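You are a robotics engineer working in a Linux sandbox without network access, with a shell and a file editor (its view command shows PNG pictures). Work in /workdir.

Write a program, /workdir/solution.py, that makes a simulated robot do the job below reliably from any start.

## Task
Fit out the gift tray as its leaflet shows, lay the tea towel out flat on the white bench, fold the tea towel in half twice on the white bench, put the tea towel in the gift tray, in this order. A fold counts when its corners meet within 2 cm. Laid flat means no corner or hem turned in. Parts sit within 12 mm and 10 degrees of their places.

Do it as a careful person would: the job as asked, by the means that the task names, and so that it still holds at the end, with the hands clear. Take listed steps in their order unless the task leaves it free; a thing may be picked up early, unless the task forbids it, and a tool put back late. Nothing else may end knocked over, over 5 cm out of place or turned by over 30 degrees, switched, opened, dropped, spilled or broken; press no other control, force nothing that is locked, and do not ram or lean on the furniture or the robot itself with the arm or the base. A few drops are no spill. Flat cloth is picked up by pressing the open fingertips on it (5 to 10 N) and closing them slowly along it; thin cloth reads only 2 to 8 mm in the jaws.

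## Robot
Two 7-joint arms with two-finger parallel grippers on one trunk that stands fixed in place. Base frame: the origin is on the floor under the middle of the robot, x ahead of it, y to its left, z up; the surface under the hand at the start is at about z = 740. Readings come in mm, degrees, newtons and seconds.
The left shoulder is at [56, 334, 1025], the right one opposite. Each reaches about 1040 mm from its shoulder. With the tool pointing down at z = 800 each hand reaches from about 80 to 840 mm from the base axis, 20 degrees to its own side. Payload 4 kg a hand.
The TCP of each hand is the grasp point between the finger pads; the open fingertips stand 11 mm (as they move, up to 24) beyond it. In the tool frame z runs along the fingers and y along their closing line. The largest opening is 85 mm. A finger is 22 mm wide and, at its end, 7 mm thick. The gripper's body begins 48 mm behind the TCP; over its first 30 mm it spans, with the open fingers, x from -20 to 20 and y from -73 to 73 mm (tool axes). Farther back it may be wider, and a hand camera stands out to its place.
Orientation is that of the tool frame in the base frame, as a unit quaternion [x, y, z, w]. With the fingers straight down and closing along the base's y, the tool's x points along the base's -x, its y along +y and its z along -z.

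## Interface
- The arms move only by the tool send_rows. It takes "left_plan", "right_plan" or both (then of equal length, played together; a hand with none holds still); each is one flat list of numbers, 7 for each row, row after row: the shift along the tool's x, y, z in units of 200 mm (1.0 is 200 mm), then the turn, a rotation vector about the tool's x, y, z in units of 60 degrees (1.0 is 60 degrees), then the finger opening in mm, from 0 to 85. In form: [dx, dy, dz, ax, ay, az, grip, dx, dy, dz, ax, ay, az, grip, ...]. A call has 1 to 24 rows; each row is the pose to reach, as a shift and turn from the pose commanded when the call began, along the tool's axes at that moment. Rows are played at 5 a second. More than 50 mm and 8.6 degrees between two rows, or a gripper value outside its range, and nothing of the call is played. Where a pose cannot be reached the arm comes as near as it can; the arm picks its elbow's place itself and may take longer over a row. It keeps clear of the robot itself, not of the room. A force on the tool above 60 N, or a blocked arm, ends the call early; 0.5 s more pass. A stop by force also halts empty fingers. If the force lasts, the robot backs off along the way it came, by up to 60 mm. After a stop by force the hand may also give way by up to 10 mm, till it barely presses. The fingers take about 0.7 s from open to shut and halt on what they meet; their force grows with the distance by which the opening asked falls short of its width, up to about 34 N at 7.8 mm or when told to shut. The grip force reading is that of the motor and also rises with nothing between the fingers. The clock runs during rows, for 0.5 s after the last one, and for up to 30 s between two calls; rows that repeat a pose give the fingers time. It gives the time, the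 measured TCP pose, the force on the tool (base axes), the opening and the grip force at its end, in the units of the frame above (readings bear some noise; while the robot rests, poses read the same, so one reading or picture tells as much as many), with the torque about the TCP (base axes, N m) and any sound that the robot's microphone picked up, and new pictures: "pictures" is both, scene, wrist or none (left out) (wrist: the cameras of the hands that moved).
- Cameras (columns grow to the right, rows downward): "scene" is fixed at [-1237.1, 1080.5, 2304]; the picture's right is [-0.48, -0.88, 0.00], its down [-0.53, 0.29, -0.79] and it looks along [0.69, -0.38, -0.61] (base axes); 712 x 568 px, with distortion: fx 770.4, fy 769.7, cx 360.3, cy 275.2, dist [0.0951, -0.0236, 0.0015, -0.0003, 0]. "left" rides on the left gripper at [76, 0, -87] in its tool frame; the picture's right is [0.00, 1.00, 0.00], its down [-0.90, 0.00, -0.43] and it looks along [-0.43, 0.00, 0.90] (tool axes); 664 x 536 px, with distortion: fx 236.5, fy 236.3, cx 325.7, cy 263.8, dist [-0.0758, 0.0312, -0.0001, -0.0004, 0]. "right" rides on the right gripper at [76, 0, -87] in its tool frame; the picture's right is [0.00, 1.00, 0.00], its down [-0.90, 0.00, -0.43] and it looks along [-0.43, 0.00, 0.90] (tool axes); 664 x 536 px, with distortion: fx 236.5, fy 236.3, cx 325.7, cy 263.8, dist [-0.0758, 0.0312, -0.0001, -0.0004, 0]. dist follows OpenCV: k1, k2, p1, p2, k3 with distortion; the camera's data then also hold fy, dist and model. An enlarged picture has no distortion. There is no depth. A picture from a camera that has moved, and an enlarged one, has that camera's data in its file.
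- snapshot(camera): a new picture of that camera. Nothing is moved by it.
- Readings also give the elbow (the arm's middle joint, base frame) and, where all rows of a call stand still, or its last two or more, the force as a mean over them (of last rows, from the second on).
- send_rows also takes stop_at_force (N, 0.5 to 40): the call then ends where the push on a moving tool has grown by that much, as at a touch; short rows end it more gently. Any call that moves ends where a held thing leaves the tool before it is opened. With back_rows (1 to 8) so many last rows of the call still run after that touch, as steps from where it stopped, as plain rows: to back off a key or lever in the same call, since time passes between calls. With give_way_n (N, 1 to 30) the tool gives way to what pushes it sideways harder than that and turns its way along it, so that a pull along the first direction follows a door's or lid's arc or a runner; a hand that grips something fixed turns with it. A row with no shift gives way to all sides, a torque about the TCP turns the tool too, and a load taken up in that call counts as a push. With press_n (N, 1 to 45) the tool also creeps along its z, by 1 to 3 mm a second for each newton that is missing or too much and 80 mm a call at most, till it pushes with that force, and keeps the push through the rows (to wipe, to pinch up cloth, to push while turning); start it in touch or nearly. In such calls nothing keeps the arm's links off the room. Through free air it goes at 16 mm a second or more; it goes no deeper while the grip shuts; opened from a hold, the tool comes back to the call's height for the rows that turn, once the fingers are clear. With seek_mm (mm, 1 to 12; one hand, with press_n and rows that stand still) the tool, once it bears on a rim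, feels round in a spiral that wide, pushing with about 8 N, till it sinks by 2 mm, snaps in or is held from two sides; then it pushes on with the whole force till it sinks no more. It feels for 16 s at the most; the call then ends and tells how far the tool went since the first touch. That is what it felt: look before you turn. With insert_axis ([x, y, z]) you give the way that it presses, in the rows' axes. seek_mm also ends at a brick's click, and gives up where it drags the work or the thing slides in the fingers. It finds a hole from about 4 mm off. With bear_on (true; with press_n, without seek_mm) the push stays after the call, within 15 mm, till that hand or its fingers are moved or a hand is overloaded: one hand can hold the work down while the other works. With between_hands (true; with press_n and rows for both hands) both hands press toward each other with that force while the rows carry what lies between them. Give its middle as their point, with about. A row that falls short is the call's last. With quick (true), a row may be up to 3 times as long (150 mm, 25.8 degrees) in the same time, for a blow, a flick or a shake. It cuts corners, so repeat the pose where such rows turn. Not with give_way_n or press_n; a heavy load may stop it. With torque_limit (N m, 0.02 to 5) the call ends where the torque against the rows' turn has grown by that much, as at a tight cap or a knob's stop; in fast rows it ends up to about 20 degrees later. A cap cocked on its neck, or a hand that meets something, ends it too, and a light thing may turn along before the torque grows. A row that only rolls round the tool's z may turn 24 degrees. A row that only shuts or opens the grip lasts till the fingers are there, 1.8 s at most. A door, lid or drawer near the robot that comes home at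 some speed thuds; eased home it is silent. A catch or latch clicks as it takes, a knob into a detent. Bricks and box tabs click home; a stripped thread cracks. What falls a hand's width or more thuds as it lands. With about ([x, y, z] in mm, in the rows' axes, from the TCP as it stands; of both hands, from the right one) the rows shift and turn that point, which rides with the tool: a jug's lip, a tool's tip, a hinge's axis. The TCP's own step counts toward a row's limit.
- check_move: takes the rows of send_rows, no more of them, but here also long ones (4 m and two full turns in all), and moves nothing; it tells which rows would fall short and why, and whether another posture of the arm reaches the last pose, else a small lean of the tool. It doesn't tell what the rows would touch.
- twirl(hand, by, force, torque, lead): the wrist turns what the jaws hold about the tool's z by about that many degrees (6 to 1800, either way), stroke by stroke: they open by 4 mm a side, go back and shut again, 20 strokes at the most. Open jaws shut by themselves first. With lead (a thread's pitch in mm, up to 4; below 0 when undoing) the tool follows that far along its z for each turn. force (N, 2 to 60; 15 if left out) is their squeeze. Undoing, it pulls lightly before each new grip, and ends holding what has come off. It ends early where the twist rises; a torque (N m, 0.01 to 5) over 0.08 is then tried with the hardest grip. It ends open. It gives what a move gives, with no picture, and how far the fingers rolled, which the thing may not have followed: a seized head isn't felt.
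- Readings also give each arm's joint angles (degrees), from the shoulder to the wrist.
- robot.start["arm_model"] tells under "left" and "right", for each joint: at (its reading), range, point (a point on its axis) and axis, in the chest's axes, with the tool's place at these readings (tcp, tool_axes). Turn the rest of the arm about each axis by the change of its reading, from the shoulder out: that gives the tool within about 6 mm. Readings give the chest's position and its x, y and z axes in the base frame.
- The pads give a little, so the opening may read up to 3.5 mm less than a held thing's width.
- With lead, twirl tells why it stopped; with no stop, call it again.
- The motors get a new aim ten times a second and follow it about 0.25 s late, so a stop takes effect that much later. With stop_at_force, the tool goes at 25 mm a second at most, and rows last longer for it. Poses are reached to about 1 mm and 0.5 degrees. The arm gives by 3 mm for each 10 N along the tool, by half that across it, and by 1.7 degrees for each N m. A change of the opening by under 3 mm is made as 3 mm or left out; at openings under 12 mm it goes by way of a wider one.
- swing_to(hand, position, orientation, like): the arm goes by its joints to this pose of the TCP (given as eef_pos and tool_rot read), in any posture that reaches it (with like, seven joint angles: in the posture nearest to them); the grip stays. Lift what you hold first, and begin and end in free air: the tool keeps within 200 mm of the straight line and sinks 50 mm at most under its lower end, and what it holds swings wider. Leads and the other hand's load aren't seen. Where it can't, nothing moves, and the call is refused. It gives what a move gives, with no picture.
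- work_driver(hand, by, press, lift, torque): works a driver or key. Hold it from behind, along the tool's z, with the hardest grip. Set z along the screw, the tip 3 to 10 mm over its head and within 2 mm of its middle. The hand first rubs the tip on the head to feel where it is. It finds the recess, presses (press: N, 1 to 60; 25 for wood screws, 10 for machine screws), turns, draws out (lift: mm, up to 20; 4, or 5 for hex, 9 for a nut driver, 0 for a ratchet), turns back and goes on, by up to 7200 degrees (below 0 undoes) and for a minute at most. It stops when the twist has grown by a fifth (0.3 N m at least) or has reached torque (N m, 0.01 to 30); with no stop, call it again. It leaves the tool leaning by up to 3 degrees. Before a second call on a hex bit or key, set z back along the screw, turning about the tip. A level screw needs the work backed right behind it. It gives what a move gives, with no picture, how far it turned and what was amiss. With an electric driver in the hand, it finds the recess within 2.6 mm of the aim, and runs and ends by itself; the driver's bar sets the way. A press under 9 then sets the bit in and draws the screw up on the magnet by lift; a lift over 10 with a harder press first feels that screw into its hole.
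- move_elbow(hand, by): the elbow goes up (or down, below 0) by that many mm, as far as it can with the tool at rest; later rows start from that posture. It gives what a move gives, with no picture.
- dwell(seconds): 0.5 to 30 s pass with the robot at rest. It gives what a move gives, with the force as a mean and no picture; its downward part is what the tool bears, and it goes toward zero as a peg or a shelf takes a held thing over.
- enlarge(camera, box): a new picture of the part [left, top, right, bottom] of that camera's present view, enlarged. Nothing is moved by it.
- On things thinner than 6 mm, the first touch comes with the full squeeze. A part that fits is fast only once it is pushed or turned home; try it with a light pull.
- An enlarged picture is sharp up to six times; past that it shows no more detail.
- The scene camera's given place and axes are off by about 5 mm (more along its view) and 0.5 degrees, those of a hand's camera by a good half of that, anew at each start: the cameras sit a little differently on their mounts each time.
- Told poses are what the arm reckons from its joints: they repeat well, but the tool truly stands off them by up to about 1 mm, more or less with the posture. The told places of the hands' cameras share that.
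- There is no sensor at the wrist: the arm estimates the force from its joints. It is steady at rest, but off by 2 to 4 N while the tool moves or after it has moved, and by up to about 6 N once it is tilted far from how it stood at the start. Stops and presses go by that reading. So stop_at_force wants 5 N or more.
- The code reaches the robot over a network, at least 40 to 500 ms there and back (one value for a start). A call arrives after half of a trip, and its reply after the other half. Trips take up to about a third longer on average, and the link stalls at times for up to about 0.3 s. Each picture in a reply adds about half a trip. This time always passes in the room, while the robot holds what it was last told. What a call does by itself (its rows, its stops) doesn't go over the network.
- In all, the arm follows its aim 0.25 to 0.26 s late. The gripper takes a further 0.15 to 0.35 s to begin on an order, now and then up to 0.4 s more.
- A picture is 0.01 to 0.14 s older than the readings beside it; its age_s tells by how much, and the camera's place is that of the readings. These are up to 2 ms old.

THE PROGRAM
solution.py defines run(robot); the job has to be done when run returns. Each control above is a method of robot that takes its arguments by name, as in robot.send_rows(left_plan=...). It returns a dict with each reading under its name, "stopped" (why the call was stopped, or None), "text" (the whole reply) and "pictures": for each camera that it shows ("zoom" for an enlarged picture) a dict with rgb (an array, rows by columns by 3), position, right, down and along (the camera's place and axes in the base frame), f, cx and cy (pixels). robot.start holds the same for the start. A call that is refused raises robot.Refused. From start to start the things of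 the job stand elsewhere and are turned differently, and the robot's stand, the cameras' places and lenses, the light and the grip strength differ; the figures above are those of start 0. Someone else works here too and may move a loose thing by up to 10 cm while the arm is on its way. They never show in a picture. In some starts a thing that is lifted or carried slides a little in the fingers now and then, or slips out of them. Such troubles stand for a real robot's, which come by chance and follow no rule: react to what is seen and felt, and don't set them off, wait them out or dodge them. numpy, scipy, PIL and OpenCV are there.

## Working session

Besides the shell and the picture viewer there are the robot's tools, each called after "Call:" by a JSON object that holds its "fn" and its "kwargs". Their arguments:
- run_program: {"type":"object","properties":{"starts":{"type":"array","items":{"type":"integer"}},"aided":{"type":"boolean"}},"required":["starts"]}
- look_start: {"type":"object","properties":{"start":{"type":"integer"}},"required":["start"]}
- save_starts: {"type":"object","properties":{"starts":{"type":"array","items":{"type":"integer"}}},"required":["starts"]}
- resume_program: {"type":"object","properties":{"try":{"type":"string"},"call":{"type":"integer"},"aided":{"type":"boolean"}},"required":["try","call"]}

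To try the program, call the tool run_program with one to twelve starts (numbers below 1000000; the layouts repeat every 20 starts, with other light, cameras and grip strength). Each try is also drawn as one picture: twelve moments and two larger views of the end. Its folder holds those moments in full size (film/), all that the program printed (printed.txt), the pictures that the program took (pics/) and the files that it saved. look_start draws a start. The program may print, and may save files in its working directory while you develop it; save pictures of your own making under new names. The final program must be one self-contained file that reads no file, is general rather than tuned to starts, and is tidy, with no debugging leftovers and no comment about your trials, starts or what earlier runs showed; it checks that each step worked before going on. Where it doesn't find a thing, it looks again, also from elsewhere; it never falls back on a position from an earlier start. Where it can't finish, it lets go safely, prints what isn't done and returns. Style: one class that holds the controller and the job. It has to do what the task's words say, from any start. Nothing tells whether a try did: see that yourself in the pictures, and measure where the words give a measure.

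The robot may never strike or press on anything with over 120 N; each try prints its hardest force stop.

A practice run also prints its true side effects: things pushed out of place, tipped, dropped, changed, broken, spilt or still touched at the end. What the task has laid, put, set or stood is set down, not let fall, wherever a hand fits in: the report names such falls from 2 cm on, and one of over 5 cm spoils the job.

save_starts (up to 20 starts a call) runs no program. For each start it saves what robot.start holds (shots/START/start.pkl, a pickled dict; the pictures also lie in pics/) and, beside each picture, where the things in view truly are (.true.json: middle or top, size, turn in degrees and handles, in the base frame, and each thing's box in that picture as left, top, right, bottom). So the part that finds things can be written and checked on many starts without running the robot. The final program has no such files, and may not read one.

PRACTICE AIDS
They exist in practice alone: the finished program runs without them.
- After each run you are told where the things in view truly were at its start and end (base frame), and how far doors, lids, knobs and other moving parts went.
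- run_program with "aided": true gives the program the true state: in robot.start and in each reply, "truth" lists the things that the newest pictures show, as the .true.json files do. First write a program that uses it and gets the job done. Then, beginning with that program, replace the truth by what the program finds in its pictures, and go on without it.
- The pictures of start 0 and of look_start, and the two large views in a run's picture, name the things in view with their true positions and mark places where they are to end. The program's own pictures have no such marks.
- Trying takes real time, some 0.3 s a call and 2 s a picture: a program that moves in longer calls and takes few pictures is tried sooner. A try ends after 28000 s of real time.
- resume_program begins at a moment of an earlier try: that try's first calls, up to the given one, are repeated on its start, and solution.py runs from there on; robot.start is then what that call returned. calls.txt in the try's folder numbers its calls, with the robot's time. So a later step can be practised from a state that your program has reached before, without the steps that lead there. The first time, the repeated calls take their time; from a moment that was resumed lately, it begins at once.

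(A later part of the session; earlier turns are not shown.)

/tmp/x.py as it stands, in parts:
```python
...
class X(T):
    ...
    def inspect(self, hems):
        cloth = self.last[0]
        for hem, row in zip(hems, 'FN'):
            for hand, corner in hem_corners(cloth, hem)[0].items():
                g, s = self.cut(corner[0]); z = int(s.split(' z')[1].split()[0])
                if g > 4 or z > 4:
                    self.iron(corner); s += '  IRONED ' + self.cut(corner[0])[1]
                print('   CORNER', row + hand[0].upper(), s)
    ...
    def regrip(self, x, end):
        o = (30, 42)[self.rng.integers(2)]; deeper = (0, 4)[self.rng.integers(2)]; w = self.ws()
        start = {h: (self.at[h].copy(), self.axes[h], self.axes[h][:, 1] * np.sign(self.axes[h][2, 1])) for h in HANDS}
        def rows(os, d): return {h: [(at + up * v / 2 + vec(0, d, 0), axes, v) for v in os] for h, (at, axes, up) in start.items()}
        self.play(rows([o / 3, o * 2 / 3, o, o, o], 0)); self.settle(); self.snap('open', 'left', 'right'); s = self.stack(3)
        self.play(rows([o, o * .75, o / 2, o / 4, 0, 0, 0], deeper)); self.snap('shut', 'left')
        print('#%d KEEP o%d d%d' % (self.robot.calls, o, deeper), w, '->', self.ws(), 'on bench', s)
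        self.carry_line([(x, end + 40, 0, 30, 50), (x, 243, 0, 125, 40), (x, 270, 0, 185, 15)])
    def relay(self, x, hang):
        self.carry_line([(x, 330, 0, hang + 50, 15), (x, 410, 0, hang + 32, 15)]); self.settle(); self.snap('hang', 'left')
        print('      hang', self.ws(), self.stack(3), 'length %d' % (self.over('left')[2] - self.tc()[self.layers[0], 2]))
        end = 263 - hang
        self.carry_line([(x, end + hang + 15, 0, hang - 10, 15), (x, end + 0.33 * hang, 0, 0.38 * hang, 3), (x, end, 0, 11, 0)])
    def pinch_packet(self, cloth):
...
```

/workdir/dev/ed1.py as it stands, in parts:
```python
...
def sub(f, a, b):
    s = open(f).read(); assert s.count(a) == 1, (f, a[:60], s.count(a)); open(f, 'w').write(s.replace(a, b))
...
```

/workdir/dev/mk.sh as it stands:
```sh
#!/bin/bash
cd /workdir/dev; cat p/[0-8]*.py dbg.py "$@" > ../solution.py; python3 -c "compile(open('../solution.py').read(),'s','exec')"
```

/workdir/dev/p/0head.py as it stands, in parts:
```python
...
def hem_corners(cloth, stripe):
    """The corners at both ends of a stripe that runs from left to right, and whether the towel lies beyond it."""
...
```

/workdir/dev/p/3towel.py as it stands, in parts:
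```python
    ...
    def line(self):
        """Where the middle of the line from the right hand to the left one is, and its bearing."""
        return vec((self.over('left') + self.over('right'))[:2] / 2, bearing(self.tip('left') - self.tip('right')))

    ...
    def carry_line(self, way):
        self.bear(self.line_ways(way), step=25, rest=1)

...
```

```bash
cd /workdir/dev; sed -n 1,320p p/3towel.py
```

```text
    # The towel's room on the bench

    def spot(self, x, y, height=0.0):
        """A place given from the bench's near edge and from the tray's side."""
        return vec(self.edge + x, self.side + y, BENCH + height)

    def over(self, hand):
        return self.tip(hand) - self.spot(0, 0)

    def depth(self, y):
        """How far it is from the near edge to the leaflet's foot."""
        return np.polyval(self.foot, np.clip(y, 20, 370))

    def measure_bench(self):
        """Finds the tray's side, the bench's near edge and the parts board."""
        self.view_tray()
        self.side = max(self.in_tray(x, TRAY / 2 + 3, 0)[1] for x in (-TRAY / 2, TRAY / 2))
        pic = self.view((self.tray[0], self.side + 300), 1200)
        places = raster((self.tray[0] - 150, self.side + 220), (170, 200), 1)
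        lightness = np.median(np.nan_to_num(tints(pic, places, BENCH)[..., 2], nan=-2), axis=1)
        self.edge = places[np.argmax(lightness > np.percentile(lightness, 70) - 0.25), 0, 0]
        places = raster(self.spot(200, 450)[:2], (170, 200), 2)
        tint = tints(pic, places, BENCH + 6, 1)
        board = ndimage.binary_opening((tint[..., 2] < -0.55) & (tint[..., 0] < 0) & (tint[..., 1] > 0.02), iterations=3)
        self.board = places[board][:, 1].min(initial=self.side + 500) - self.side
        self.foot = vec(0, 365)

    def measure_leaflet(self, pic, cloth):
        """Finds the line where the leaflet meets the bench, beside what the towel hides of it."""
        places = raster(self.spot(330, 190)[:2], (130, 200), 2)
        groove = ndimage.gaussian_filter1d(tints(pic, places, BENCH)[..., 2], 1.0, axis=0, order=2)
        hidden = cKDTree(cloth).query(places, distance_upper_bound=10)[0] < 10
        slants, lines = straight_edge(np.where(hidden, 0.1, np.nan_to_num(groove).clip(0, 0.012) / 0.012))
        best = np.argmax(lines.max(1))
        row = np.argmax(lines[best] > 0.7 * lines.max())
        if lines.max() > 0.88 * self.groove:
            self.foot, self.groove = vec(slants[best], 200 + 2 * row - 190 * slants[best]), max(self.groove, lines.max())

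    def make_room(self):
        """Nudges back the end of the leaflet that leaves too little room for the flat towel."""
        y = 70 if self.foot[0] > 0 else 330
        start = self.spot(self.depth(y) - 30, y, 14)
        self.go('left', (*pose(start + 90 * UP, 180, -28), 0), pose(start, 180, -28), rest=1)
        self.go('left', self.shifted('left', vec(25 + min(332 - self.depth(y), 48), 0, 0)), step=8, stop_at_force=15)
        self.go('left', self.shifted('left', vec(-25, 0, 15)), self.shifted('left', vec(-25, 0, 100)))

    def on_bench(self, places):
        return (places[..., 0] < self.edge + self.depth(places[..., 1] - self.side) + 4) & (places[..., 1] > self.side + 2)

    def look(self, hand='left', leaflet=False):
        """Looks down on the bench for the towel: the places that it covers, its stripes and its butterflies."""
        if hand == 'left' and not self.holding('right'):
            self.park('right')
        for x, y, z in ((235, 225, 1180), (200, 150, 1200)):
            pic = self.view(self.spot(x, y - 70 * (hand == 'right'))[:2], z - 40 * (hand == 'right'), 180, BROAD, hand)
            places = raster(self.spot(210, 300)[:2], (210, 297), 1.5)
            for again in (True, False)[not leaflet:]:
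                towel = towel_in(pic, places, self.on_bench(places))
                if again and len(towel[0]):
                    self.measure_leaflet(pic, towel[0])
            if len(towel[0]):
                return towel
        raise Stuck("the tea towel isn't on the bench")

    def off_leaflet(self, at, axes, opening=0):
        x, y, z = (at + hull(opening) @ axes.T - self.spot(0, 0)).T
        behind_tray = self.tray[0] - self.edge + TRAY / 2 + 45
        return np.all(z > 2 * (x - np.maximum(self.depth(y), behind_tray * (y < 0))))

    def clear(self, at, axes, opening):
        """Whether the hand has its fingertips over the bench and keeps off the tray, the leaflet and the parts board."""
        x, y, z = (at + hull(opening) @ axes.T - self.spot(0, 0)).T
        tray = (y < 0) & (np.abs(x + self.edge - self.tray[0]) < TRAY / 2 + 12)
        tops = np.max([50 * tray, 10 * (y > self.board - 2), 28 * (y > self.board + 25)], axis=0)
        return x[:4].min() > -6 and not np.any((tops > 0) & (z < tops)) and self.off_leaflet(at, axes, opening)

    # Handling cloth

    def bear(self, ways, **options):
        """Moves hands that hold the cloth."""
        if not self.move(ways, **options) or not all(map(self.holding, ways)):
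            raise Stuck("the tea towel was lost on the way")

    def hold(self, ways, **options):
        """Takes the cloth through each hand's (x, y, height, yaw) waypoints."""
        self.bear({hand: [reaching(hand, self.spot(*point[:3]), point[3]) for point in way] for hand, way in ways.items()}, **options)

    def line(self):
        """Where the middle of the line from the right hand to the left one is, and its bearing."""
        return vec((self.over('left') + self.over('right'))[:2] / 2, bearing(self.tip('left') - self.tip('right')))

    def take_line(self, roll=0):
        """Notes how far apart the hands are and how they stand to the line between them, but for that roll."""
        self.span = self.apart()
        self.stance = {hand: turned(vec(-roll, 0, 0)) @ turned(-self.line()[2] * UP) @ self.axes[hand] for hand in HANDS}

    def line_ways(self, way):
        """Each hand's poses that take the line through (x, y, bearing, height, roll) waypoints; the hands turn and roll with it."""
        ways = {hand: [] for hand in HANDS}
        for x, y, angle, height, roll in way:
            for hand in HANDS:
                axes = turned(angle * UP) @ turned(vec(roll, 0, 0)) @ self.stance[hand]
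                tip = self.spot(*(vec(x, y) + SIDE[hand] * self.span / 2 * heading(angle)), height)
                ways[hand].append(eased(hand, tip - TIP * axes[:, 2], axes, free=self.off_leaflet))
            # Where the wrists come too near to each other, the one that has more room leans away.
            lack = 165 - np.linalg.norm(np.subtract(*[at - HAND * axes[:, 2] for at, axes in (ways[hand][-1] for hand in HANDS)]))
            leaning = {hand: tilted(*ways[hand][-1], SIDE[hand] * max(0, lack) / 5.8 * vec(heading(angle + 90), 0)) for hand in HANDS}
            hand = min(HANDS, key=lambda hand: strain(hand, *leaning[hand]) + 15 * (not self.off_leaflet(*leaning[hand])))
            ways[hand][-1] = leaning[hand]
        return ways

    def carry_line(self, way):
        self.bear(self.line_ways(way), step=25, rest=1)

    def touching(self, hand, place, yaws, opening=50, lean=0):
        """Pose with both open fingertips just over place, as near to that lean as arm and room allow; None if there is none."""
        for yaw in yaws:
            for angle in sorted(range(-34, 35, 2), key=lambda angle: abs(angle - lean)):
                at, axes = pose(vec(place, BENCH + 2 + 11 * abs(heading(angle)[1])), yaw, angle)
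                if strain(hand, at, axes, 704) < 2 and abs(twist(hand, at, axes)) < 135 and self.clear(at, axes, opening):
                    return at, axes, opening

    def at_corner(self, hand, corner, slants=(0,), insets=(38, 57)):
        """Pose for pinching up a corner with the fingers closing along its first hem, or at a slant to it; else None."""
        point, closing, ridge = corner
        yaw = wrapped(ridge, 180 + bearing(point - SHOULDER[hand][:2]), 180)
        for slant in slants:
            for inset in insets:
                touch = self.touching(hand, point + inset * heading(closing) + STRIPE * heading(ridge), yaw + slant + vec(0, 180))
                if touch:
                    return touch

    def press(self, poses, force):
        """Sets each hand's fingertips down at its pose."""
        if not all(poses.values()):
            raise Stuck("the tea towel lies out of reach")
        middle = np.mean([at for at, _, _ in poses.values()], axis=0)
        aside = {hand: 25 * unit(at - middle) * (np.linalg.norm(at - middle) < 115) for hand, (at, _, _) in poses.items()}
        if not self.move({hand: [(at + 75 * UP + aside[hand], axes, opening), (at - 6 * axes[:, 2], axes)]
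                          for hand, (at, axes, opening) in poses.items()}):
            raise Stuck("the hands don't get down to the bench")
        self.play({hand: [self.shifted(hand, 0)] * 7 for hand in poses}, press_n=force)
        self.yaw.update({hand: bearing(self.axes[hand][:, 1]) - 90 for hand in poses})

    def stroke(self, poses, drags, force=5):
        """Drags what lies under each hand's pose along the bench."""
        self.press(poses, force)
        count = 3 + int(max(map(np.linalg.norm, drags.values())) / 8)
        self.play({hand: [self.shifted(hand, vec(min(1, k / count) * vec(drags[hand]), 0)) for k in range(1, count + 2)] for hand in poses},
                  press_n=force)
        self.move({hand: [self.shifted(hand, 90 * UP)] for hand in poses})

    def nip(self, hands, force=8):
        """Closes the pressed fingers on the cloth and lifts it a little; tells which hands have missed it."""
        self.play({hand: [self.shifted(hand, 0, self.grip[hand] * share) for share in (0.8, 0.6, 0.4, 0.2, 0, 0)] for hand in hands}, press_n=force)
        self.play({hand: [self.shifted(hand, height * UP) for height in (2.5, 2.5, 2.5, 8, 16, 25)] for hand in hands})
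        return [hand for hand in hands if not self.holding(hand)]

    def pinch(self, poses, force=8):
        """Pinches up the cloth under each hand's pose."""
        for _ in range(2):
            self.press(poses, force)
            poses = {hand: poses[hand] for hand in self.nip(poses, force)}
            if not poses:
                return
        raise Stuck("the tea towel wasn't pinched up")

    def pinch_corners(self, corners):
        self.pinch({hand: self.at_corner(hand, corner, (0, 30, -30, 60, -60)) for hand, corner in corners.items()})

    def open_fingers(self, hands, opening):
        """Opens the fingers without their digging into what lies below."""
        self.play({hand: [self.shifted(hand, UP * share * opening / 2 * abs(self.axes[hand][2, 1]), opening) for share in (0.5, 1, 1)]
                   for hand in hands})

    def release(self, *hands):
        self.open_fingers(hands, 42)
        ways = {hand: [self.shifted(hand, height * UP) for height in (15, 90)] for hand in hands}
        if not self.move(ways):
            self.move({hand: way[1:] for hand, way in ways.items()})

    def put_down(self):
        """Sets down in the middle of the towel's room whatever the hands still hold, and takes them away."""
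        hands = list(filter(self.holding, HANDS))[:1 + (self.apart() > 240)]
        self.move({hand: [self.shifted(hand, 0, 0 if hand in hands else 42)] * 2
                   + [self.shifted(hand, UP * max(0, 130 - self.over(hand)[2]))] for hand in HANDS})
        for hand in HANDS:
            if hand not in hands and self.axes[hand][2, 2] > -0.4:
                self.go(hand, self.shifted(hand, 150 * UP))
                self.swing(hand, *self.abreast(hand, 270))
            if hand not in hands and (hand == 'right' or hands):
                self.park(hand)
        if hands:
            half = min(self.apart() / 2, 130) * (len(hands) - 1)
            self.move({hand: [self.abreast(hand, half, 220)] for hand in hands})
            self.move({hand: [reaching(hand, self.spot(190, 220 + SIDE[hand] * half, height), FACING[hand]) for height in (480, 30)]
                       for hand in hands})
            self.release(*hands)

    def apart(self):
        return np.linalg.norm(self.tip('left') - self.tip('right'))

    def stretch(self, most):
        """Draws the hands apart till the cloth between them is taut; tells how far apart they may be."""
        middle, line = (self.tip('left') + self.tip('right')) / 2, unit(self.tip('left') - self.tip('right'))
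        pulls, span = [], self.apart()
        while True:
            pulls.append((vec(self.reply['right_wrist_force']) - self.reply['left_wrist_force']) @ line / 2)
            if pulls[-1] - min(pulls) > 2.7 or span > most or not all(map(self.holding, HANDS)):
                return span - 7
            span += 8
            self.move({hand: [self.shifted(hand, middle + SIDE[hand] * span / 2 * line - self.tip(hand))] for hand in HANDS}, rest=1)

    def draw_pair(self, way, y, span, **options):
        """Takes the middle of the line between the hands through (x, height) waypoints."""
        self.hold({hand: [(x, y + SIDE[hand] * span / 2, height, self.yaw[hand]) for x, height in way] for hand in HANDS}, **options)

    def settle(self):
        self.read(self.robot.dwell(seconds=1.5))

    # Getting hold of a long hem

    def abreast(self, hand, out=140, y=275):
        return reaching(hand, vec(480, y + SIDE[hand] * out, 1280), FACING[hand])

    def lift_heap(self, cloth, stripes):
        """Pinches up with the left hand the sharpest corner that it can get at, or else any part of the towel."""
        corners = [(point, *hems[::order]) for point, *hems in tips(cloth, stripes) for order in (1, -1)
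                   if point[0] < self.edge + min(self.depth(point[1] - self.side) - 25, 270)]
        inner = cloth[np.argsort(np.linalg.norm(cloth - self.spot(165, 230)[:2], axis=1))[::300]]
        corners += [(point - (STRIPE, 38), 90, 0) for point in inner]
        self.pinch_corners({'left': next((corner for corner in corners if self.at_corner('left', corner)), corners[0])})
        self.hold({'left': [(*self.over('left')[:2], 100, self.yaw['left'])]})

    def lowest_point(self, holder):
        """Brings the hanging towel's lowest point to the height of the other hand's camera and finds it from two sides."""
        hand, (place, way, _, asides) = OTHER[holder], HANGING[holder]
        eyes, points = [], []
        for _ in range(10):
            eye = vec(place + asides[0] * heading(way + 90) - 280 * heading(way), EYE - CAMERA[0])
            self.go(hand, level(eye, way, CAMERA[2]), rest=2)
            if not self.holding(holder):
                break
            pic = self.picture(hand)
            point = hanging_tip(pic, place, way, asides[0] - 15 if hand == 'right' else 140)
            rise = min(-60 if point is None else 45 if point[2] < EYE + 8 else EYE + 30 - point[2], HIGHEST - self.tip(holder)[2])
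            if point is None or abs(rise) > 20 and not points:
                eyes, points = [], []
                self.go(holder, self.shifted(holder, rise * UP), step=25)
                continue
            eyes, points, asides = eyes[-1:] + [pic['position']], points[-1:] + [point], asides[::-1]
            if len(points) == 2 and np.linalg.norm(crossing(eyes, points)[:2] - place) < 150:
                return crossing(eyes, points)
        raise Stuck("the hanging tea towel's lowest corner wasn't seen")

    def take_lowest(self, holder, height):
        """Lets the towel hang from one hand and grips its lowest corner with the other; tells how far down that was."""
        hand, (place, way, joints, _) = OTHER[holder], HANGING[holder]
        self.go(hand, (*self.abreast(hand, 270), 85))
        self.swing(hand, *level(vec(place, 1090), way, 200), joints)
        hang = pose(vec(place, height), 180 + bearing(place - SHOULDER[holder][:2]) - 90 * SIDE[holder], 0, 75 * SIDE[holder])
        if holder == 'left':
            self.go(holder, hang)
        else:
            self.swing(holder, *hang, (49, 15, 0, 50, 0, 40, 90))
        self.settle()
        for _ in range(3):
            corner = self.lowest_point(holder) + 20 * UP
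            self.go(hand, level(corner - 45 * UP, way, 60), level(corner - 25 * UP, way, 10), level(corner, way, -4), step=25, rest=1)
            self.play({hand: [self.shifted(hand, 0, 0)] * 5})
            if self.holding(hand):
                length = np.linalg.norm(self.at['left'] - self.at['right'])
                self.move({hand: [self.abreast(hand, np.clip(length / 2 - 5, 90, 140))] for hand in HANDS})
                return length
            self.go(hand, self.shifted(hand, -40 * (UP + self.axes[hand][:, 2]), 85))
        raise Stuck("the hanging tea towel's lowest corner wasn't gripped")

    def take_diagonal(self):
        """Goes hand after hand to the lowest corner till the hands hold opposite corners; tells how far these are apart."""
        holder = 'left'
        for count in range(5):
            length = self.take_lowest(holder, HIGHEST if count else 1450)
            if not self.holding(OTHER[holder]):
                break
            if length > 470 - 8 * count and self.holding(holder):
                return length
            self.play({holder: [self.shifted(holder, 0, 60)] * 4})
            holder = OTHER[holder]
        raise Stuck("opposite corners of the tea towel weren't found")

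    def take_hem(self, span):
        """Lays the towel down doubled along its diagonal and gets hold of both ends of the long hem that lies on top."""
        far, self.yaw = min(370, self.depth(200), self.depth(370)) - 5, dict(FACING)
        self.draw_pair([(far, 310)], 35 + span / 2, span - 10, rest=2)
        span = self.stretch(500)
        self.draw_pair([(far, 268), (far - 60, 235), (90, 60)], 35 + span / 2, span, step=28)
        self.hold({'left': [(70, 35 + span, 40, FACING['left'])], 'right': [(70, 35, 14, FACING['right'])]})
        self.release('right')
        cloth, stripes, _ = self.look('right', leaflet=True)
        if sum(extent(stripe) ** 2 * np.sign(np.subtract(*ends(stripe))[0]) for stripe in stripes[:4]) < 0:
            self.pinch_corners({'right': outermost(cloth, stripes, -30)})
            return
        self.pinch_corners({'right': outermost(cloth, stripes, -100)})
        self.release('left')
        cloth = cloth[cloth[:, 1] < self.side + self.board]
        self.pinch_corners({'left': outermost(cloth[cloth[:, 0] >= min(self.edge + 135, cloth[:, 0].max())], stripes, 30)})

    # Laying the towel out

    def lay_by_hem(self, way):
        """Lets the towel hang from its held hem and lays it down, away from the robot (way 1) or toward it (-1)."""
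        room, middle = min(self.depth(0), self.depth(TOWEL[1]), 365), min(self.board + 19, 500) / 2
        turn = 90 - self.line()[2]
        lifts = {hand: (*self.over(hand)[:2], 70, self.yaw[hand]) for hand in HANDS}
        self.yaw = {hand: yaw + turn * (yaw != FACING[hand]) for hand, yaw in self.yaw.items()}
        start, span = -16 if way > 0 else room - 5, min(self.apart() - 5, 395)
        self.hold({hand: [lifts[hand], (170, middle + SIDE[hand] * span / 2, 375, self.yaw[hand])] for hand in HANDS}, rest=2)
        span = self.stretch(420)
        self.draw_pair([(start, 338)], middle, span, step=28)
```

```bash
cd /workdir/dev; sed -n 320,620p p/3towel.py; python3 t72.py
```

```text
        self.draw_pair([(start, 338)], middle, span, step=28)
        self.settle()
        if way < 0:
            end, path = 50, [(start, 310), (start - 70, 265), (85, 60)]
        else:
            # The free hem goes down past the bench's edge, so that it is drawn up onto the bench and can't turn in.
            end = min(room - 6, 335) - STRIPE
            path = [(start, 255), (start + 70, 240), (end - 35, 60)]
        self.draw_pair(path, middle, span, step=28)
        self.set_down({hand: vec(end, middle + SIDE[hand] * span / 2) for hand in HANDS}, way)

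    def set_down(self, places, way):
        """Sets the held hem down backward and inward, so that its corners trail out, and drags it on to the places."""
        self.hold({hand: [(*(place - (14 * way, 0)), 45, self.yaw[hand])] for hand, place in places.items()}, step=28)
        poses = {hand: self.touching(hand, self.spot(*place)[:2] - (0, 9 * SIDE[hand]), [self.yaw[hand]], 40) for hand, place in places.items()}
        if all(poses.values()) and self.move({hand: [(at - 3 * axes[:, 2] - (28 * way, 17 * SIDE[hand], 0), axes)]
                                              for hand, (at, axes, _) in poses.items()}, step=12):
            self.play({hand: [self.shifted(hand, share * vec(28 * way, 43 * SIDE[hand], 0), opening) for share, opening in zip(
                (0, 0, 0, 0.15, 0.32, 0.5, 0.68, 0.85, 1, 1), (0, 0, 14, 28, 42, 42, 42, 42, 42, 42))] for hand in HANDS}, press_n=4)
        self.release(*HANDS)

    def smooth(self, cloth, hem, narrow):
        """Strokes the corners of a long hem outward, to draw out the pleats that the fingers have left."""
        poses, drags = {}, {}
        for (hand, (point, along, across)), lack in zip(hem_corners(cloth, hem)[0].items(), np.clip(narrow, 0, 12)):
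            poses[hand] = next(filter(None, (self.touching(hand, point + inset * heading(along) + STRIPE * heading(across),
                                                           [wrapped(across, 180, 180)], 0) for inset in (12, 24, 36))), None)
            drags[hand] = -(TOWEL[1] + 3 - extent(hem)) / 2 * heading(along) - lack * heading(across)
        self.stroke(poses, drags)

    def corner_cut(self, point):
        """Looks closely at a corner of the spread towel: by how much the cloth falls short of it."""
        stands = [(point + (ahead, 0), 1000, yaw) for ahead in (0, 40, 80) for yaw in (180, 240, 120, 270, 90)]
        pic = self.view(*min(stands, key=lambda stand: strain('left', *camera_pose(*stand))), CLOSE)
        places = raster(point, 90, 1.25)
        cloth, stripes, _ = towel_in(pic, places, self.on_bench(places))
        seen = [(end, stripe) for stripe in stripes if extent(stripe) > 45 for end in ends(stripe) if np.linalg.norm(end - point) < 35]
        if not seen:
            return 99.0
        end, stripe = seen[0]
        return np.linalg.norm(cloth - stripe_corner(cloth, stripe, end, near(cloth, end, 70).mean(0) - end)[0], axis=1).min()

    def iron(self, corner):
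        """Wipes a corner outward and presses it, in case that it curls up."""
        point, along, across = corner
        inward = vec(unit(heading(along) + heading(across)), 0)
        touch = self.touching('left', point + 10 * inward[:2], [wrapped(bearing(inward) - 90, 180, 180), 180], 0)
        if touch:
            at, axes, _ = touch
            self.go('left', (at + 60 * UP + 24 * inward, axes, 0), (at + 15 * UP + 24 * inward, axes))
            self.go('left', (at + 3 * UP + 24 * inward, axes), (at + 2 * UP + 3 * inward, axes), (at, axes), step=8)
            self.play({'left': [self.shifted('left', 0)] * 4}, press_n=7)
            self.go('left', self.shifted('left', 15 * UP), self.shifted('left', 80 * UP))

    def unfurl(self):
        """Gets the towel that hangs from the left hand by a long hem, and lays it down."""
        self.go('left', self.abreast('left'))
        self.take_hem(self.take_diagonal())
        self.lay_by_hem(-1)

    def spread(self):
        """Lays the towel out flat; gives its stripes, the far one first, and its butterflies."""
        lays, strokes, squared, nudged = 0, [], 0, False
        for count in range(40):
            if self.reply['t'] > PATIENCE:
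                break
            cloth, stripes, marks = self.look(leaflet=count < 2 or nudged)
            hems = sorted((stripe for stripe in stripes[:2] if extent(stripe) > 280), key=lambda stripe: -stripe[:, 0].mean())
            flaws = [flaw(cloth, hem) for hem in hems]
            laid = len(hems) == 2 and lies_square(hems)
            if laid and max(*flaws, narrowing(hems).max() - 4) < np.interp(squared, (0, 3, 8, 14), (5, 8, 8.5, 12)):
                return hems, marks
            squared += laid
            nudged = count > 0 and not self.room_made and min(self.depth(0), self.depth(TOWEL[1])) < 318
            if nudged:
                self.room_made, self.groove = True, 0.4
                self.make_room()
                continue
            try:
                if laid and narrowing(hems).max() < 22 and len(strokes) < 4:
                    pleated = [flaws[k] < 50 and corner_gap(cloth, hems[k]) <= 7 for k in (0, 1)]
                    k = np.argmax(flaws) if all(pleated) else 0
                    if (all(pleated) or pleated[0] and flaws[0] > 8) and all(flaws[k] < was - 2 for hem, was in strokes if hem == k):
                        strokes.append((k, flaws[k]))
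                        self.smooth(cloth, hems[k], narrowing(hems))
                        continue
                strokes = []
                for k in np.argsort(np.maximum(flaws, 8), kind='stable')[:2 * (lays < 6)]:
                    corners, beyond = hem_corners(cloth, hems[k])
                    if flaws[k] < 30 and all(self.at_corner(hand, corners[hand]) for hand in HANDS):
                        lays += 1
                        self.pinch_corners(corners)
                        self.lay_by_hem(-1 if beyond else 1)
                        break
                else:
                    lays = 0
                    self.lift_heap(cloth, stripes)
                    self.unfurl()
            except Stuck as trouble:
                self.note(trouble)
                self.put_down()
        raise Stuck("the tea towel isn't laid flat")

    # Folding the towel and putting it away

    def look_folded(self):
        cloth, stripes, _ = self.look()
        return cloth[cloth[:, 1] > self.side + 24], stripes

    def look_in_tray(self):
        """Looks for the towel in the tray's wide bay, where it has to lie clear of the divider."""
        pic, local, axes = self.view_tray(), raster((0, -32), (138, 108), 1.5), (heading(self.skew), heading(self.skew + 90))
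        inside = (np.abs(local) < TRAY / 2 - 2).all(-1) & (local[..., 1] < SLOT - 3)
        cloth, stripes, _ = towel_in(pic, self.tray + local @ axes, inside, TRAY_FLOOR + 6, 0.145)
        if not len(cloth) or np.sum((cloth - self.tray) @ axes[1] > SLOT - 6) > 20 or not self.divider_shows(pic):
            raise Stuck("the tea towel doesn't lie flat in the gift tray")
        return cloth, stripes

    def bring_in_reach(self, corners, marks):
        """Draws the flat towel toward the tray till the right hand can pinch its middle; tells where its corners then count."""
        middles = corners.mean(1)
        way = next((way for way in range(0, 130, 10) if self.touching('right', middles[1] - (0, way - 8), [180])), 0)
        if not way:
            return corners
        inside = self.edge + vec(75, self.depth(200) - 65)
        self.stroke({hand: self.touching(hand, (np.clip(x, *inside), y - 45), [270], 30) for hand, (x, y) in zip(HANDS, middles)},
                    {hand: (0, -way - 14) for hand in HANDS}, 8)
        return followed(corners, marks, self.look()[2])

    def lay_folded(self, x, hang, end):
        """Lets the towel hang by that much from the held line, and trails it onto the bench with the fold at y = end."""
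        self.carry_line([(x, 330, 0, hang + 35, 60), (x, 410, 0, hang + 18, 70)])
        self.settle()
        self.carry_line([(x, 295, 0, hang - 22, 65), (x, end + 40, 0, 25, 50), (x, end, 0, 9, 50)])
        self.open_fingers(HANDS, 31)
        self.move(self.line_ways([(x, end - 22, 0, 40, 48), (x, end - 22, 0, 140, 25)]))

    def fold_once(self, corners, marks):
        """Lifts the flat towel by the middles of its long hems and lays it down doubled, the fold toward the tray."""
        corners = self.bring_in_reach(corners, marks)
        yaw = bearing((corners[:, 0] - corners[:, 1]).sum(0)) + 90
        self.pinch({hand: self.touching(hand, middle, [yaw]) for hand, middle in zip(HANDS, corners.mean(1))}, 11)
        self.take_line()
        self.carry_line([(*self.line(), 60, 22)])
        self.span = max(self.span, self.stretch(self.span + 10))
        self.lay_folded(min(172, self.depth(100) - 166, self.depth(370) - 166), 200, 125)

    def doubled(self):
        """Checks the first fold by its outline; gives the places that the towel covers."""
        cloth, _ = self.look_folded()
        _, size, _, gap = oblong(cloth)
        if not (-12 < size[0] - DOUBLED[0] < self.leeway - 8.5 and -8 < size[1] - DOUBLED[1] < self.leeway - 8 and gap < 25):
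            raise Stuck("the doubled tea towel's corners don't meet")
        return cloth

    def drawn_in(self, hem, turn):
        """By how much the left hand's pinch has shortened the doubled towel's outline along its short hems."""
        places = hem + raster((0, -28), (185, 12), 1) @ (heading(turn), heading(turn + 90))
        stripes = purple(tints(self.picture('left'), places, BENCH + 3, 0.8))
        rows = np.flatnonzero(stripes.mean(1) > 0.3)
        return TOWEL[0] - 2 * STRIPE + 6 - np.ptp(rows) if len(rows) else 0

    def pinch_doubled(self, cloth):
        """Pinches up the doubled towel at the ends of its middle line, till the lower layer comes along at the hems too."""
        middle, _, turn, _ = oblong(cloth)
        out = heading(turn + 90)
        along = (cloth[np.abs((cloth - middle) @ heading(turn)) < 25] - middle) @ out
        hem, fold = middle + np.percentile(along, 99.7) * out, middle + np.percentile(along, 0.3) * out
        poses = {'right': self.touching('right', fold + 10 * out, [270 + turn])}
        for inset, force in ((20, 11), (23, 15), (14, 11), (20, 15)):
            touch = self.touching('left', hem - inset * out, [270 + turn], 50, 18)
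            self.pinch(dict(poses, left=touch), force)
            if self.drawn_in(hem, turn) > 22 and self.width('left') < 7.5:
                return self.take_line()
            self.go('left', (touch[0] - 3 * touch[1][:, 2], touch[1]))
            self.play({'left': [self.shifted('left', 0, opening) for opening in (0, 0, 0, 12, 25, 38, 50, 50, 50)]}, press_n=4)
            poses = {}
        raise Stuck("the doubled tea towel's lower layer doesn't come along")

    def fold_again(self):
        """Turns the doubled towel, held by its middle line, and lays it down with the new fold toward the tray."""
        start, x = self.line(), np.clip(self.depth(200) - 190, 135, 200)
        self.carry_line([(*(start + share * ((x, 110, 0) - start)), 190, 25 * share) for share in np.linspace(0, 1, 7)])
        self.lay_folded(x, 150, 150)

    def even_up(self, look, surface):
        """Draws the top layer of the folded towel till its corner meets the others; gives the places that the towel covers."""
        for last in (False, False, False, True):
            cloth, stripes = look()
            corner, way, lack = quarter(cloth, stripes)
            excess = oblong(cloth)[1] - FOLDED
            if excess.max() > 30 or excess.min() < -14:
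                break
            miss = np.hypot(max(abs(lack[0]), excess[0]), max(lack[1], excess[1] - 5))
            if miss < 9 or (last or lack[1] < 8) and miss < self.leeway:
                return cloth
            if last or lack[1] < 8:
                break
            self.tug(corner - 20 * heading(way) - STRIPE * heading(way + 90), (lack - (0, 2)) @ (heading(way), heading(way + 90)), surface)
        raise Stuck("the folded tea towel's corners don't meet")

    def tug(self, place, shift, surface):
        """Draws the top layer along with a light touch of the shut fingers."""
        at, axes = eased('left', *pose(vec(place, surface + 6), 180), free=self.off_leaflet)
        self.go('left', (at + 60 * UP, axes, 0), (at + 15 * UP, axes), rest=1)
        self.go('left', (at, axes), (at + vec(shift, 0), axes), (at + vec(shift, 12), axes), step=6)
        self.go('left', self.shifted('left', 70 * UP))

    def grip_fold(self, cloth, depth=26):
        """Holds the folded towel down beside its last fold with one finger of each hand, while the other turns the fold up."""
        middle, _, turn, _ = oblong(cloth)
        along, out, opening, poses = heading(turn), heading(turn + 90), depth + 12, {}
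        for hand in HANDS:
            place = middle + SIDE[hand] * 86 * along
            fold = np.percentile((cloth[np.abs((cloth - place) @ along) < 14] - place) @ out, 0.5)
            poses[hand] = (*pose(vec(place + (fold + depth - opening / 2) * out, BENCH + 9), 180 + turn, 0, 7), opening)
        self.press(poses, 8)
        shares = vec(np.linspace(0, 1, 8)[1:], 1, 1)
        self.play({hand: [self.shifted(hand, -self.axes[hand][:, 1] * min(share * opening, opening - 8) / 2, opening * (1 - share))
                          for share in shares] for hand in HANDS}, press_n=8)
        self.take_line(7)

    def lift_fold(self):
        self.carry_line([(*self.line(), 25, 7), (*(self.line() + (0, 45, 0)), 85, 10)])

    def leave_fold(self):
        """Lets the fold sink away from the finger that stays over the layers."""
        across = vec(heading(self.line()[2] + 90), 0)
        rows = ((0, 0, 0), (4, 0, 14), (8, 0, 22), (11, 0, 28), (11, 0, 28), (11, 10, 28), (11, 35, 28), (11, 65, 28), (11, 95, 28))
        self.play({hand: [self.shifted(hand, z * UP - y * across, opening) for y, z, opening in rows] for hand in HANDS})

    def stow(self, hang):
        """Draws the folded towel, which hangs by that much, over the boxes into the tray's wide bay."""
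        end = 42 - hang
        self.carry_line([(*self.line(), hang + 100, 15)] + [
            (*(self.in_tray(0, y, 0) - self.spot(0, 0))[:2], self.skew, height, roll) for y, height, roll in (
                (215, hang + 100, 15), (190, hang + 28, 15), (end + 175, hang + 29, 15), (end + 108, 47 + 0.55 * hang, 10),
                (end + 43, 55, 3), (end, 15, 0))])

    def fetch(self):
        """If the towel lies in the tray, takes it out by one of its butterflies and lays it on the bench."""
        pic, places = self.view_tray(), raster(self.tray, TRAY / 2, 1.5)
        printed = places[ndimage.binary_opening(green(tints(pic, places, TRAY_FLOOR + 12, 0.8)), iterations=2)]
        if not len(printed):
            return
        place = printed[np.argmin(np.linalg.norm(printed - self.in_tray(0, -32, 0)[:2], axis=1))]
        self.go('left', (*pose(vec(place, PART_TOP + 25), 180), 50))
        self.go('left', pose(vec(place, TRAY_FLOOR), 180), step=12, stop_at_force=12)
        self.play({'left': [self.shifted('left', 0)] * 4}, press_n=8)
        if self.nip(['left']):
            raise Stuck("the tea towel wasn't pinched up")
        self.go('left', self.shifted('left', 330 * UP))
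        self.unfurl()

    # The job

    def fit_out(self):
        """Puts into the tray those of the leaflet's parts that don't show at their places."""
        pic = self.view_tray()
        if not self.divider_shows(pic):
            self.fit_in_divider()
        for colour in BOXES:
            if not self.box_shows(pic, colour):
                self.fit_in_box(colour)

    def fold_and_stow(self):
        """One go at the towel; raises Stuck as soon as a step hasn't come out well enough."""
        self.done = 1
        hems, marks = self.spread()
        self.done, self.leeway = 2, np.interp(self.reply['t'], (PATIENCE / 3, PATIENCE), (15, 19))
        self.fold_once(np.array([ends(hem) for hem in hems]), marks)
        self.pinch_doubled(self.doubled())
        self.fold_again()
        cloth = self.even_up(self.look_folded, BENCH)
        self.done = 3
        self.put_away(cloth)
        self.even_up(self.look_in_tray, TRAY_FLOOR)
        self.done = 4

    def put_away(self, cloth):
        self.view_tray()
        self.grip_fold(cloth)
        self.lift_fold()
        self.stow(130)
        self.leave_fold()

    def work(self):
        self.survey()
        self.fit_out()
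        self.measure_bench()
        while self.done < len(STEPS):
            try:
                if self.done:
                    self.fetch()
                    self.fit_out()
                self.fold_and_stow()
            except Stuck as trouble:
                self.note(trouble)
                self.put_down()
                if self.reply['t'] > PATIENCE:
                    raise
380 -130 340 left 506 1 (('unfurl:1274', 'l'), (24, -34, [399, 357, 1083])) (('travel:628', 'l'), (82, -17, [200, 267, 913])) {'pinch_packet:1703': 146} UP {}
380 20 370 left 567 1 (('unfurl:1274', 'l'), (21, -46, [398, 432, 1083])) (('travel:628', 'l'), (55, 18, [237, 353, 913])) (('pinch_packet:1703', 'r'), (15, -72, [275, 343, 843])) {'pinch_packet:1703': 149} UP {'fold_once:1359': 85, 'fold_once:1361': 99, 'regrip:1688': 70, 'relay:1690': 71, 'relay:1693': 76, 'leave_fold:1447': 82}
430 -130 330 left 509 1 (('unfurl:1274', 'l'), (17, -40, [432, 367, 1119])) (('travel:628', 'l'), (62, -40, [230, 307, 913])) (('unpinch:1717', 'l'), (15, 49, [512, -202, 884])) {'pinch_packet:1703': 149} UP {}
430 -30 340 left 537 1 (('unfurl:1274', 'l'), (16, -50, [437, 409, 1142])) (('travel:628', 'l'), (79, 2, [216, 332, 913])) {'pinch_packet:1703': 150} UP {}
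480 -80 400 left 511 1 (('travel:628', 'l'), (42, -13, [248, 290, 913])) {} UP {}
480 20 345 left 539 1 (('travel:628', 'l'), (39, 36, [254, 325, 913])) (('pinch_packet:1703', 'r'), (40, -66, [350, 344, 843])) (('pinch_packet:1704', 'r'), (32, -66, [350, 344, 783])) (('pinch_packet:1705', 'r'), (31, -66, [350, 344, 768])) (('pinch_packet:1706', 'r'), (31, -66, [350, 344, 768])) (('pinch_packet:1707', 'r'), (33, -66, [350, 344, 793])) {} UP {}
380 -130 400 left 520 1 (('unfurl:1274', 'l'), (24, -34, [399, 357, 1083])) (('travel:628', 'l'), (78, -18, [204, 267, 913])) {} UP {'fold_once:1359': 93, 'relay:1690': 77, 'relay:1693': 84}
480 -130 400 left 508 1 (('travel:628', 'l'), (25, -42, [273, 307, 913])) (('unpinch:1717', 'l'), (19, 46, [560, -200, 888])) {} UP {}
480 -130 340 left 509 1 (('travel:628', 'l'), (26, -24, [263, 267, 913])) (('unpinch:1717', 'l'), (23, 46, [561, -191, 888])) {} UP {}
480 -80 400 left 528 1 (('travel:628', 'l'), (42, -13, [248, 290, 913])) {} UP {'regrip:1688': 76, 'relay:1690': 81, 'relay:1693': 89}
430 20 318 left 544 1 (('unfurl:1274', 'l'), (15, -52, [437, 427, 1142])) (('travel:628', 'l'), (77, 22, [210, 381, 913])) (('pinch_packet:1703', 'r'), (16, -71, [280, 344, 843])) {'pinch_packet:1703': 151} UP {}
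380 20 340 left 431 1 (('unfurl:1274', 'l'), (21, -46, [398, 432, 1083])) (('travel:628', 'l'), (59, 18, [233, 353, 913])) {} UP {'bring_in_reach:1343': 83, 'fold_once:1359': 99, 'regrip:1688': 94, 'stow:1452': 86}
```

```bash
cd /workdir/dev; cat ed1.py; cat > /tmp/e.py <<'EOF'
from ed1 import *
sub(W, "stands = [(point + (ahead, 0), 1000, yaw) for ahead in (0, 40, 80) for yaw in (180, 240, 120, 270, 90)]",
       "stands = [(point + (ahead, 0), z, yaw) for z in (1000, 1045) for ahead in (0, 50, 100) for yaw in (180, 240, 120, 270, 90)]")
sub(W, "self.carry_line([(*self.line(), hang + 100, 15)] + [", "self.carry_line([(*self.line(), hang + 100, 35)] + [")
sub('g7.py', "(x, 243, 0, 125, 40), (x, 270, 0, 185, 15)]", "(x, 243, 0, 125, 45), (x, 270, 0, 185, 45)]")
sub('g7.py', "(x, 330, 0, hang + 50, 15), (x, 410, 0, hang + 32, 15)]", "(x, 330, 0, hang + 50, 50), (x, 410, 0, hang + 32, 55)]")
sub('g7.py', "(x, end + hang + 15, 0, hang - 10, 15), (x, end + 0.33 * hang, 0, 0.38 * hang, 3)", "(x, end + hang + 15, 0, hang - 10, 45), (x, end + 0.33 * hang, 0, 0.38 * hang, 8)")
EOF
PYTHONPATH=. python3 /tmp/e.py; cat fbase.py g7.py > /tmp/x.py; ./mk.sh /tmp/x.py; python3 t72.py
```

```text
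import re
def sub(f, a, b):
    s = open(f).read(); assert s.count(a) == 1, (f, a[:60], s.count(a)); open(f, 'w').write(s.replace(a, b))
def between(f, a, b, new):
    s = open(f).read(); i = s.index(a); j = s.index(b, i) if b else len(s); open(f, 'w').write(s[:i] + new + s[j:])
H, M, R, W = 'p/0head.py', 'p/1move.py', 'p/2tray.py', 'p/3towel.py'
380 -130 340 left 507 1 (('unfurl:1274', 'l'), (24, -34, [399, 357, 1083])) (('travel:628', 'l'), (73, -19, [209, 267, 913])) {'pinch_packet:1703': 146} UP {}
380 20 370 left 567 1 (('unfurl:1274', 'l'), (21, -46, [398, 432, 1083])) (('travel:628', 'l'), (73, 17, [220, 353, 913])) (('pinch_packet:1703', 'r'), (15, -72, [275, 344, 843])) {'pinch_packet:1703': 149} UP {'fold_once:1359': 85, 'fold_once:1361': 99, 'relay:1693': 94, 'leave_fold:1447': 82}
430 -130 330 left 510 1 (('unfurl:1274', 'l'), (17, -40, [432, 367, 1119])) (('travel:628', 'l'), (57, -21, [226, 267, 913])) (('unpinch:1717', 'l'), (15, 49, [512, -202, 884])) {'pinch_packet:1703': 149} UP {}
430 -30 340 left 538 1 (('unfurl:1274', 'l'), (16, -50, [437, 409, 1142])) (('travel:628', 'l'), (79, 2, [216, 332, 913])) {'pinch_packet:1703': 150} UP {}
480 -80 400 left 512 1 (('travel:628', 'l'), (42, -13, [248, 290, 913])) {} UP {}
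480 20 345 left 540 1 (('travel:628', 'l'), (39, 36, [254, 325, 913])) (('pinch_packet:1703', 'r'), (40, -66, [350, 344, 843])) (('pinch_packet:1704', 'r'), (32, -66, [350, 344, 783])) (('pinch_packet:1705', 'r'), (31, -66, [350, 344, 768])) (('pinch_packet:1706', 'r'), (31, -66, [350, 344, 768])) (('pinch_packet:1707', 'r'), (33, -66, [350, 344, 793])) {} UP {}
380 -130 400 left 522 1 (('unfurl:1274', 'l'), (24, -34, [399, 357, 1083])) (('travel:628', 'l'), (69, -19, [213, 267, 913])) {} UP {'fold_once:1359': 93}
480 -130 400 left 509 1 (('travel:628', 'l'), (25, -42, [273, 307, 913])) (('unpinch:1717', 'l'), (19, 46, [560, -200, 888])) {} UP {}
480 -130 340 left 509 1 (('travel:628', 'l'), (26, -24, [263, 267, 913])) (('unpinch:1717', 'l'), (23, 46, [561, -191, 888])) {} UP {}
480 -80 400 left 528 1 (('travel:628', 'l'), (42, -13, [248, 290, 913])) {} UP {}
430 20 318 left 545 1 (('unfurl:1274', 'l'), (15, -52, [437, 427, 1142])) (('travel:628', 'l'), (72, 23, [214, 381, 913])) (('pinch_packet:1703', 'r'), (16, -71, [280, 344, 843])) {'pinch_packet:1703': 151} UP {}
380 20 340 left 431 1 (('unfurl:1274', 'l'), (21, -46, [398, 432, 1083])) (('travel:628', 'l'), (48, 2, [238, 380, 913])) {} UP {'bring_in_reach:1343': 83, 'fold_once:1359': 99, 'stow:1452': 81}
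```

```bash
cd /workdir/dev; cat > /tmp/e.py <<'EOF'
from ed1 import *
sub('g7.py', """        for hem, row in zip(hems, 'FN'):
            for hand, corner in hem_corners(cloth, hem)[0].items():
                g, s""", """        for k, hand in ((1, 'left'), (0, 'left'), (0, 'right'), (1, 'right')):
                corner, row = hem_corners(cloth, hems[k])[0][hand], 'FN'[k]
                g, s""")
EOF
PYTHONPATH=. python3 /tmp/e.py; cat fbase.py g7.py > /tmp/x.py; ./mk.sh /tmp/x.py; python3 t72.py
```

```text
380 -130 340 left 507 1 (('unfurl:1274', 'l'), (24, -34, [399, 357, 1083])) (('travel:628', 'l'), (23, -56, [325, 384, 1002])) {'pinch_packet:1703': 146} UP {}
380 20 370 left 565 1 (('unfurl:1274', 'l'), (21, -46, [398, 432, 1083])) (('travel:628', 'l'), (16, -69, [266, 517, 1010])) (('pinch_packet:1703', 'r'), (15, -72, [275, 344, 843])) {'pinch_packet:1703': 149} UP {'fold_once:1359': 85, 'fold_once:1361': 99, 'relay:1693': 94, 'leave_fold:1447': 82}
430 -130 330 left 510 1 (('unfurl:1274', 'l'), (17, -40, [432, 367, 1119])) (('travel:628', 'l'), (19, -50, [347, 373, 1010])) (('unpinch:1717', 'l'), (15, 49, [512, -202, 884])) {'pinch_packet:1703': 149} UP {}
430 -30 340 left 536 1 (('unfurl:1274', 'l'), (16, -50, [437, 409, 1142])) (('travel:628', 'l'), (18, -61, [305, 480, 1003])) {'pinch_packet:1703': 150} UP {}
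480 -80 400 left 511 1 {} UP {}
480 20 345 left 538 1 (('pinch_packet:1703', 'r'), (40, -66, [350, 344, 843])) (('pinch_packet:1704', 'r'), (32, -66, [350, 344, 783])) (('pinch_packet:1705', 'r'), (31, -66, [350, 344, 768])) (('pinch_packet:1706', 'r'), (31, -66, [350, 344, 768])) (('pinch_packet:1707', 'r'), (33, -66, [350, 344, 793])) {} UP {}
380 -130 400 left 522 1 (('unfurl:1274', 'l'), (24, -34, [399, 357, 1083])) (('travel:628', 'l'), (22, -51, [328, 374, 1008])) {} UP {'fold_once:1359': 93}
480 -130 400 left 509 1 (('unpinch:1717', 'l'), (19, 46, [560, -200, 888])) {} UP {}
480 -130 340 left 509 1 (('unpinch:1717', 'l'), (23, 46, [561, -191, 888])) {} UP {}
480 -80 400 left 527 1 {} UP {}
430 20 318 left 544 1 (('unfurl:1274', 'l'), (15, -52, [437, 427, 1142])) (('travel:628', 'l'), (19, -37, [275, 498, 1003])) (('pinch_packet:1703', 'r'), (16, -71, [280, 344, 843])) {'pinch_packet:1703': 151} UP {}
380 20 340 left 429 1 (('unfurl:1274', 'l'), (21, -46, [398, 432, 1083])) (('travel:628', 'l'), (16, -69, [264, 517, 1010])) {} UP {'bring_in_reach:1343': 83, 'fold_once:1359': 99, 'stow:1452': 81}
```

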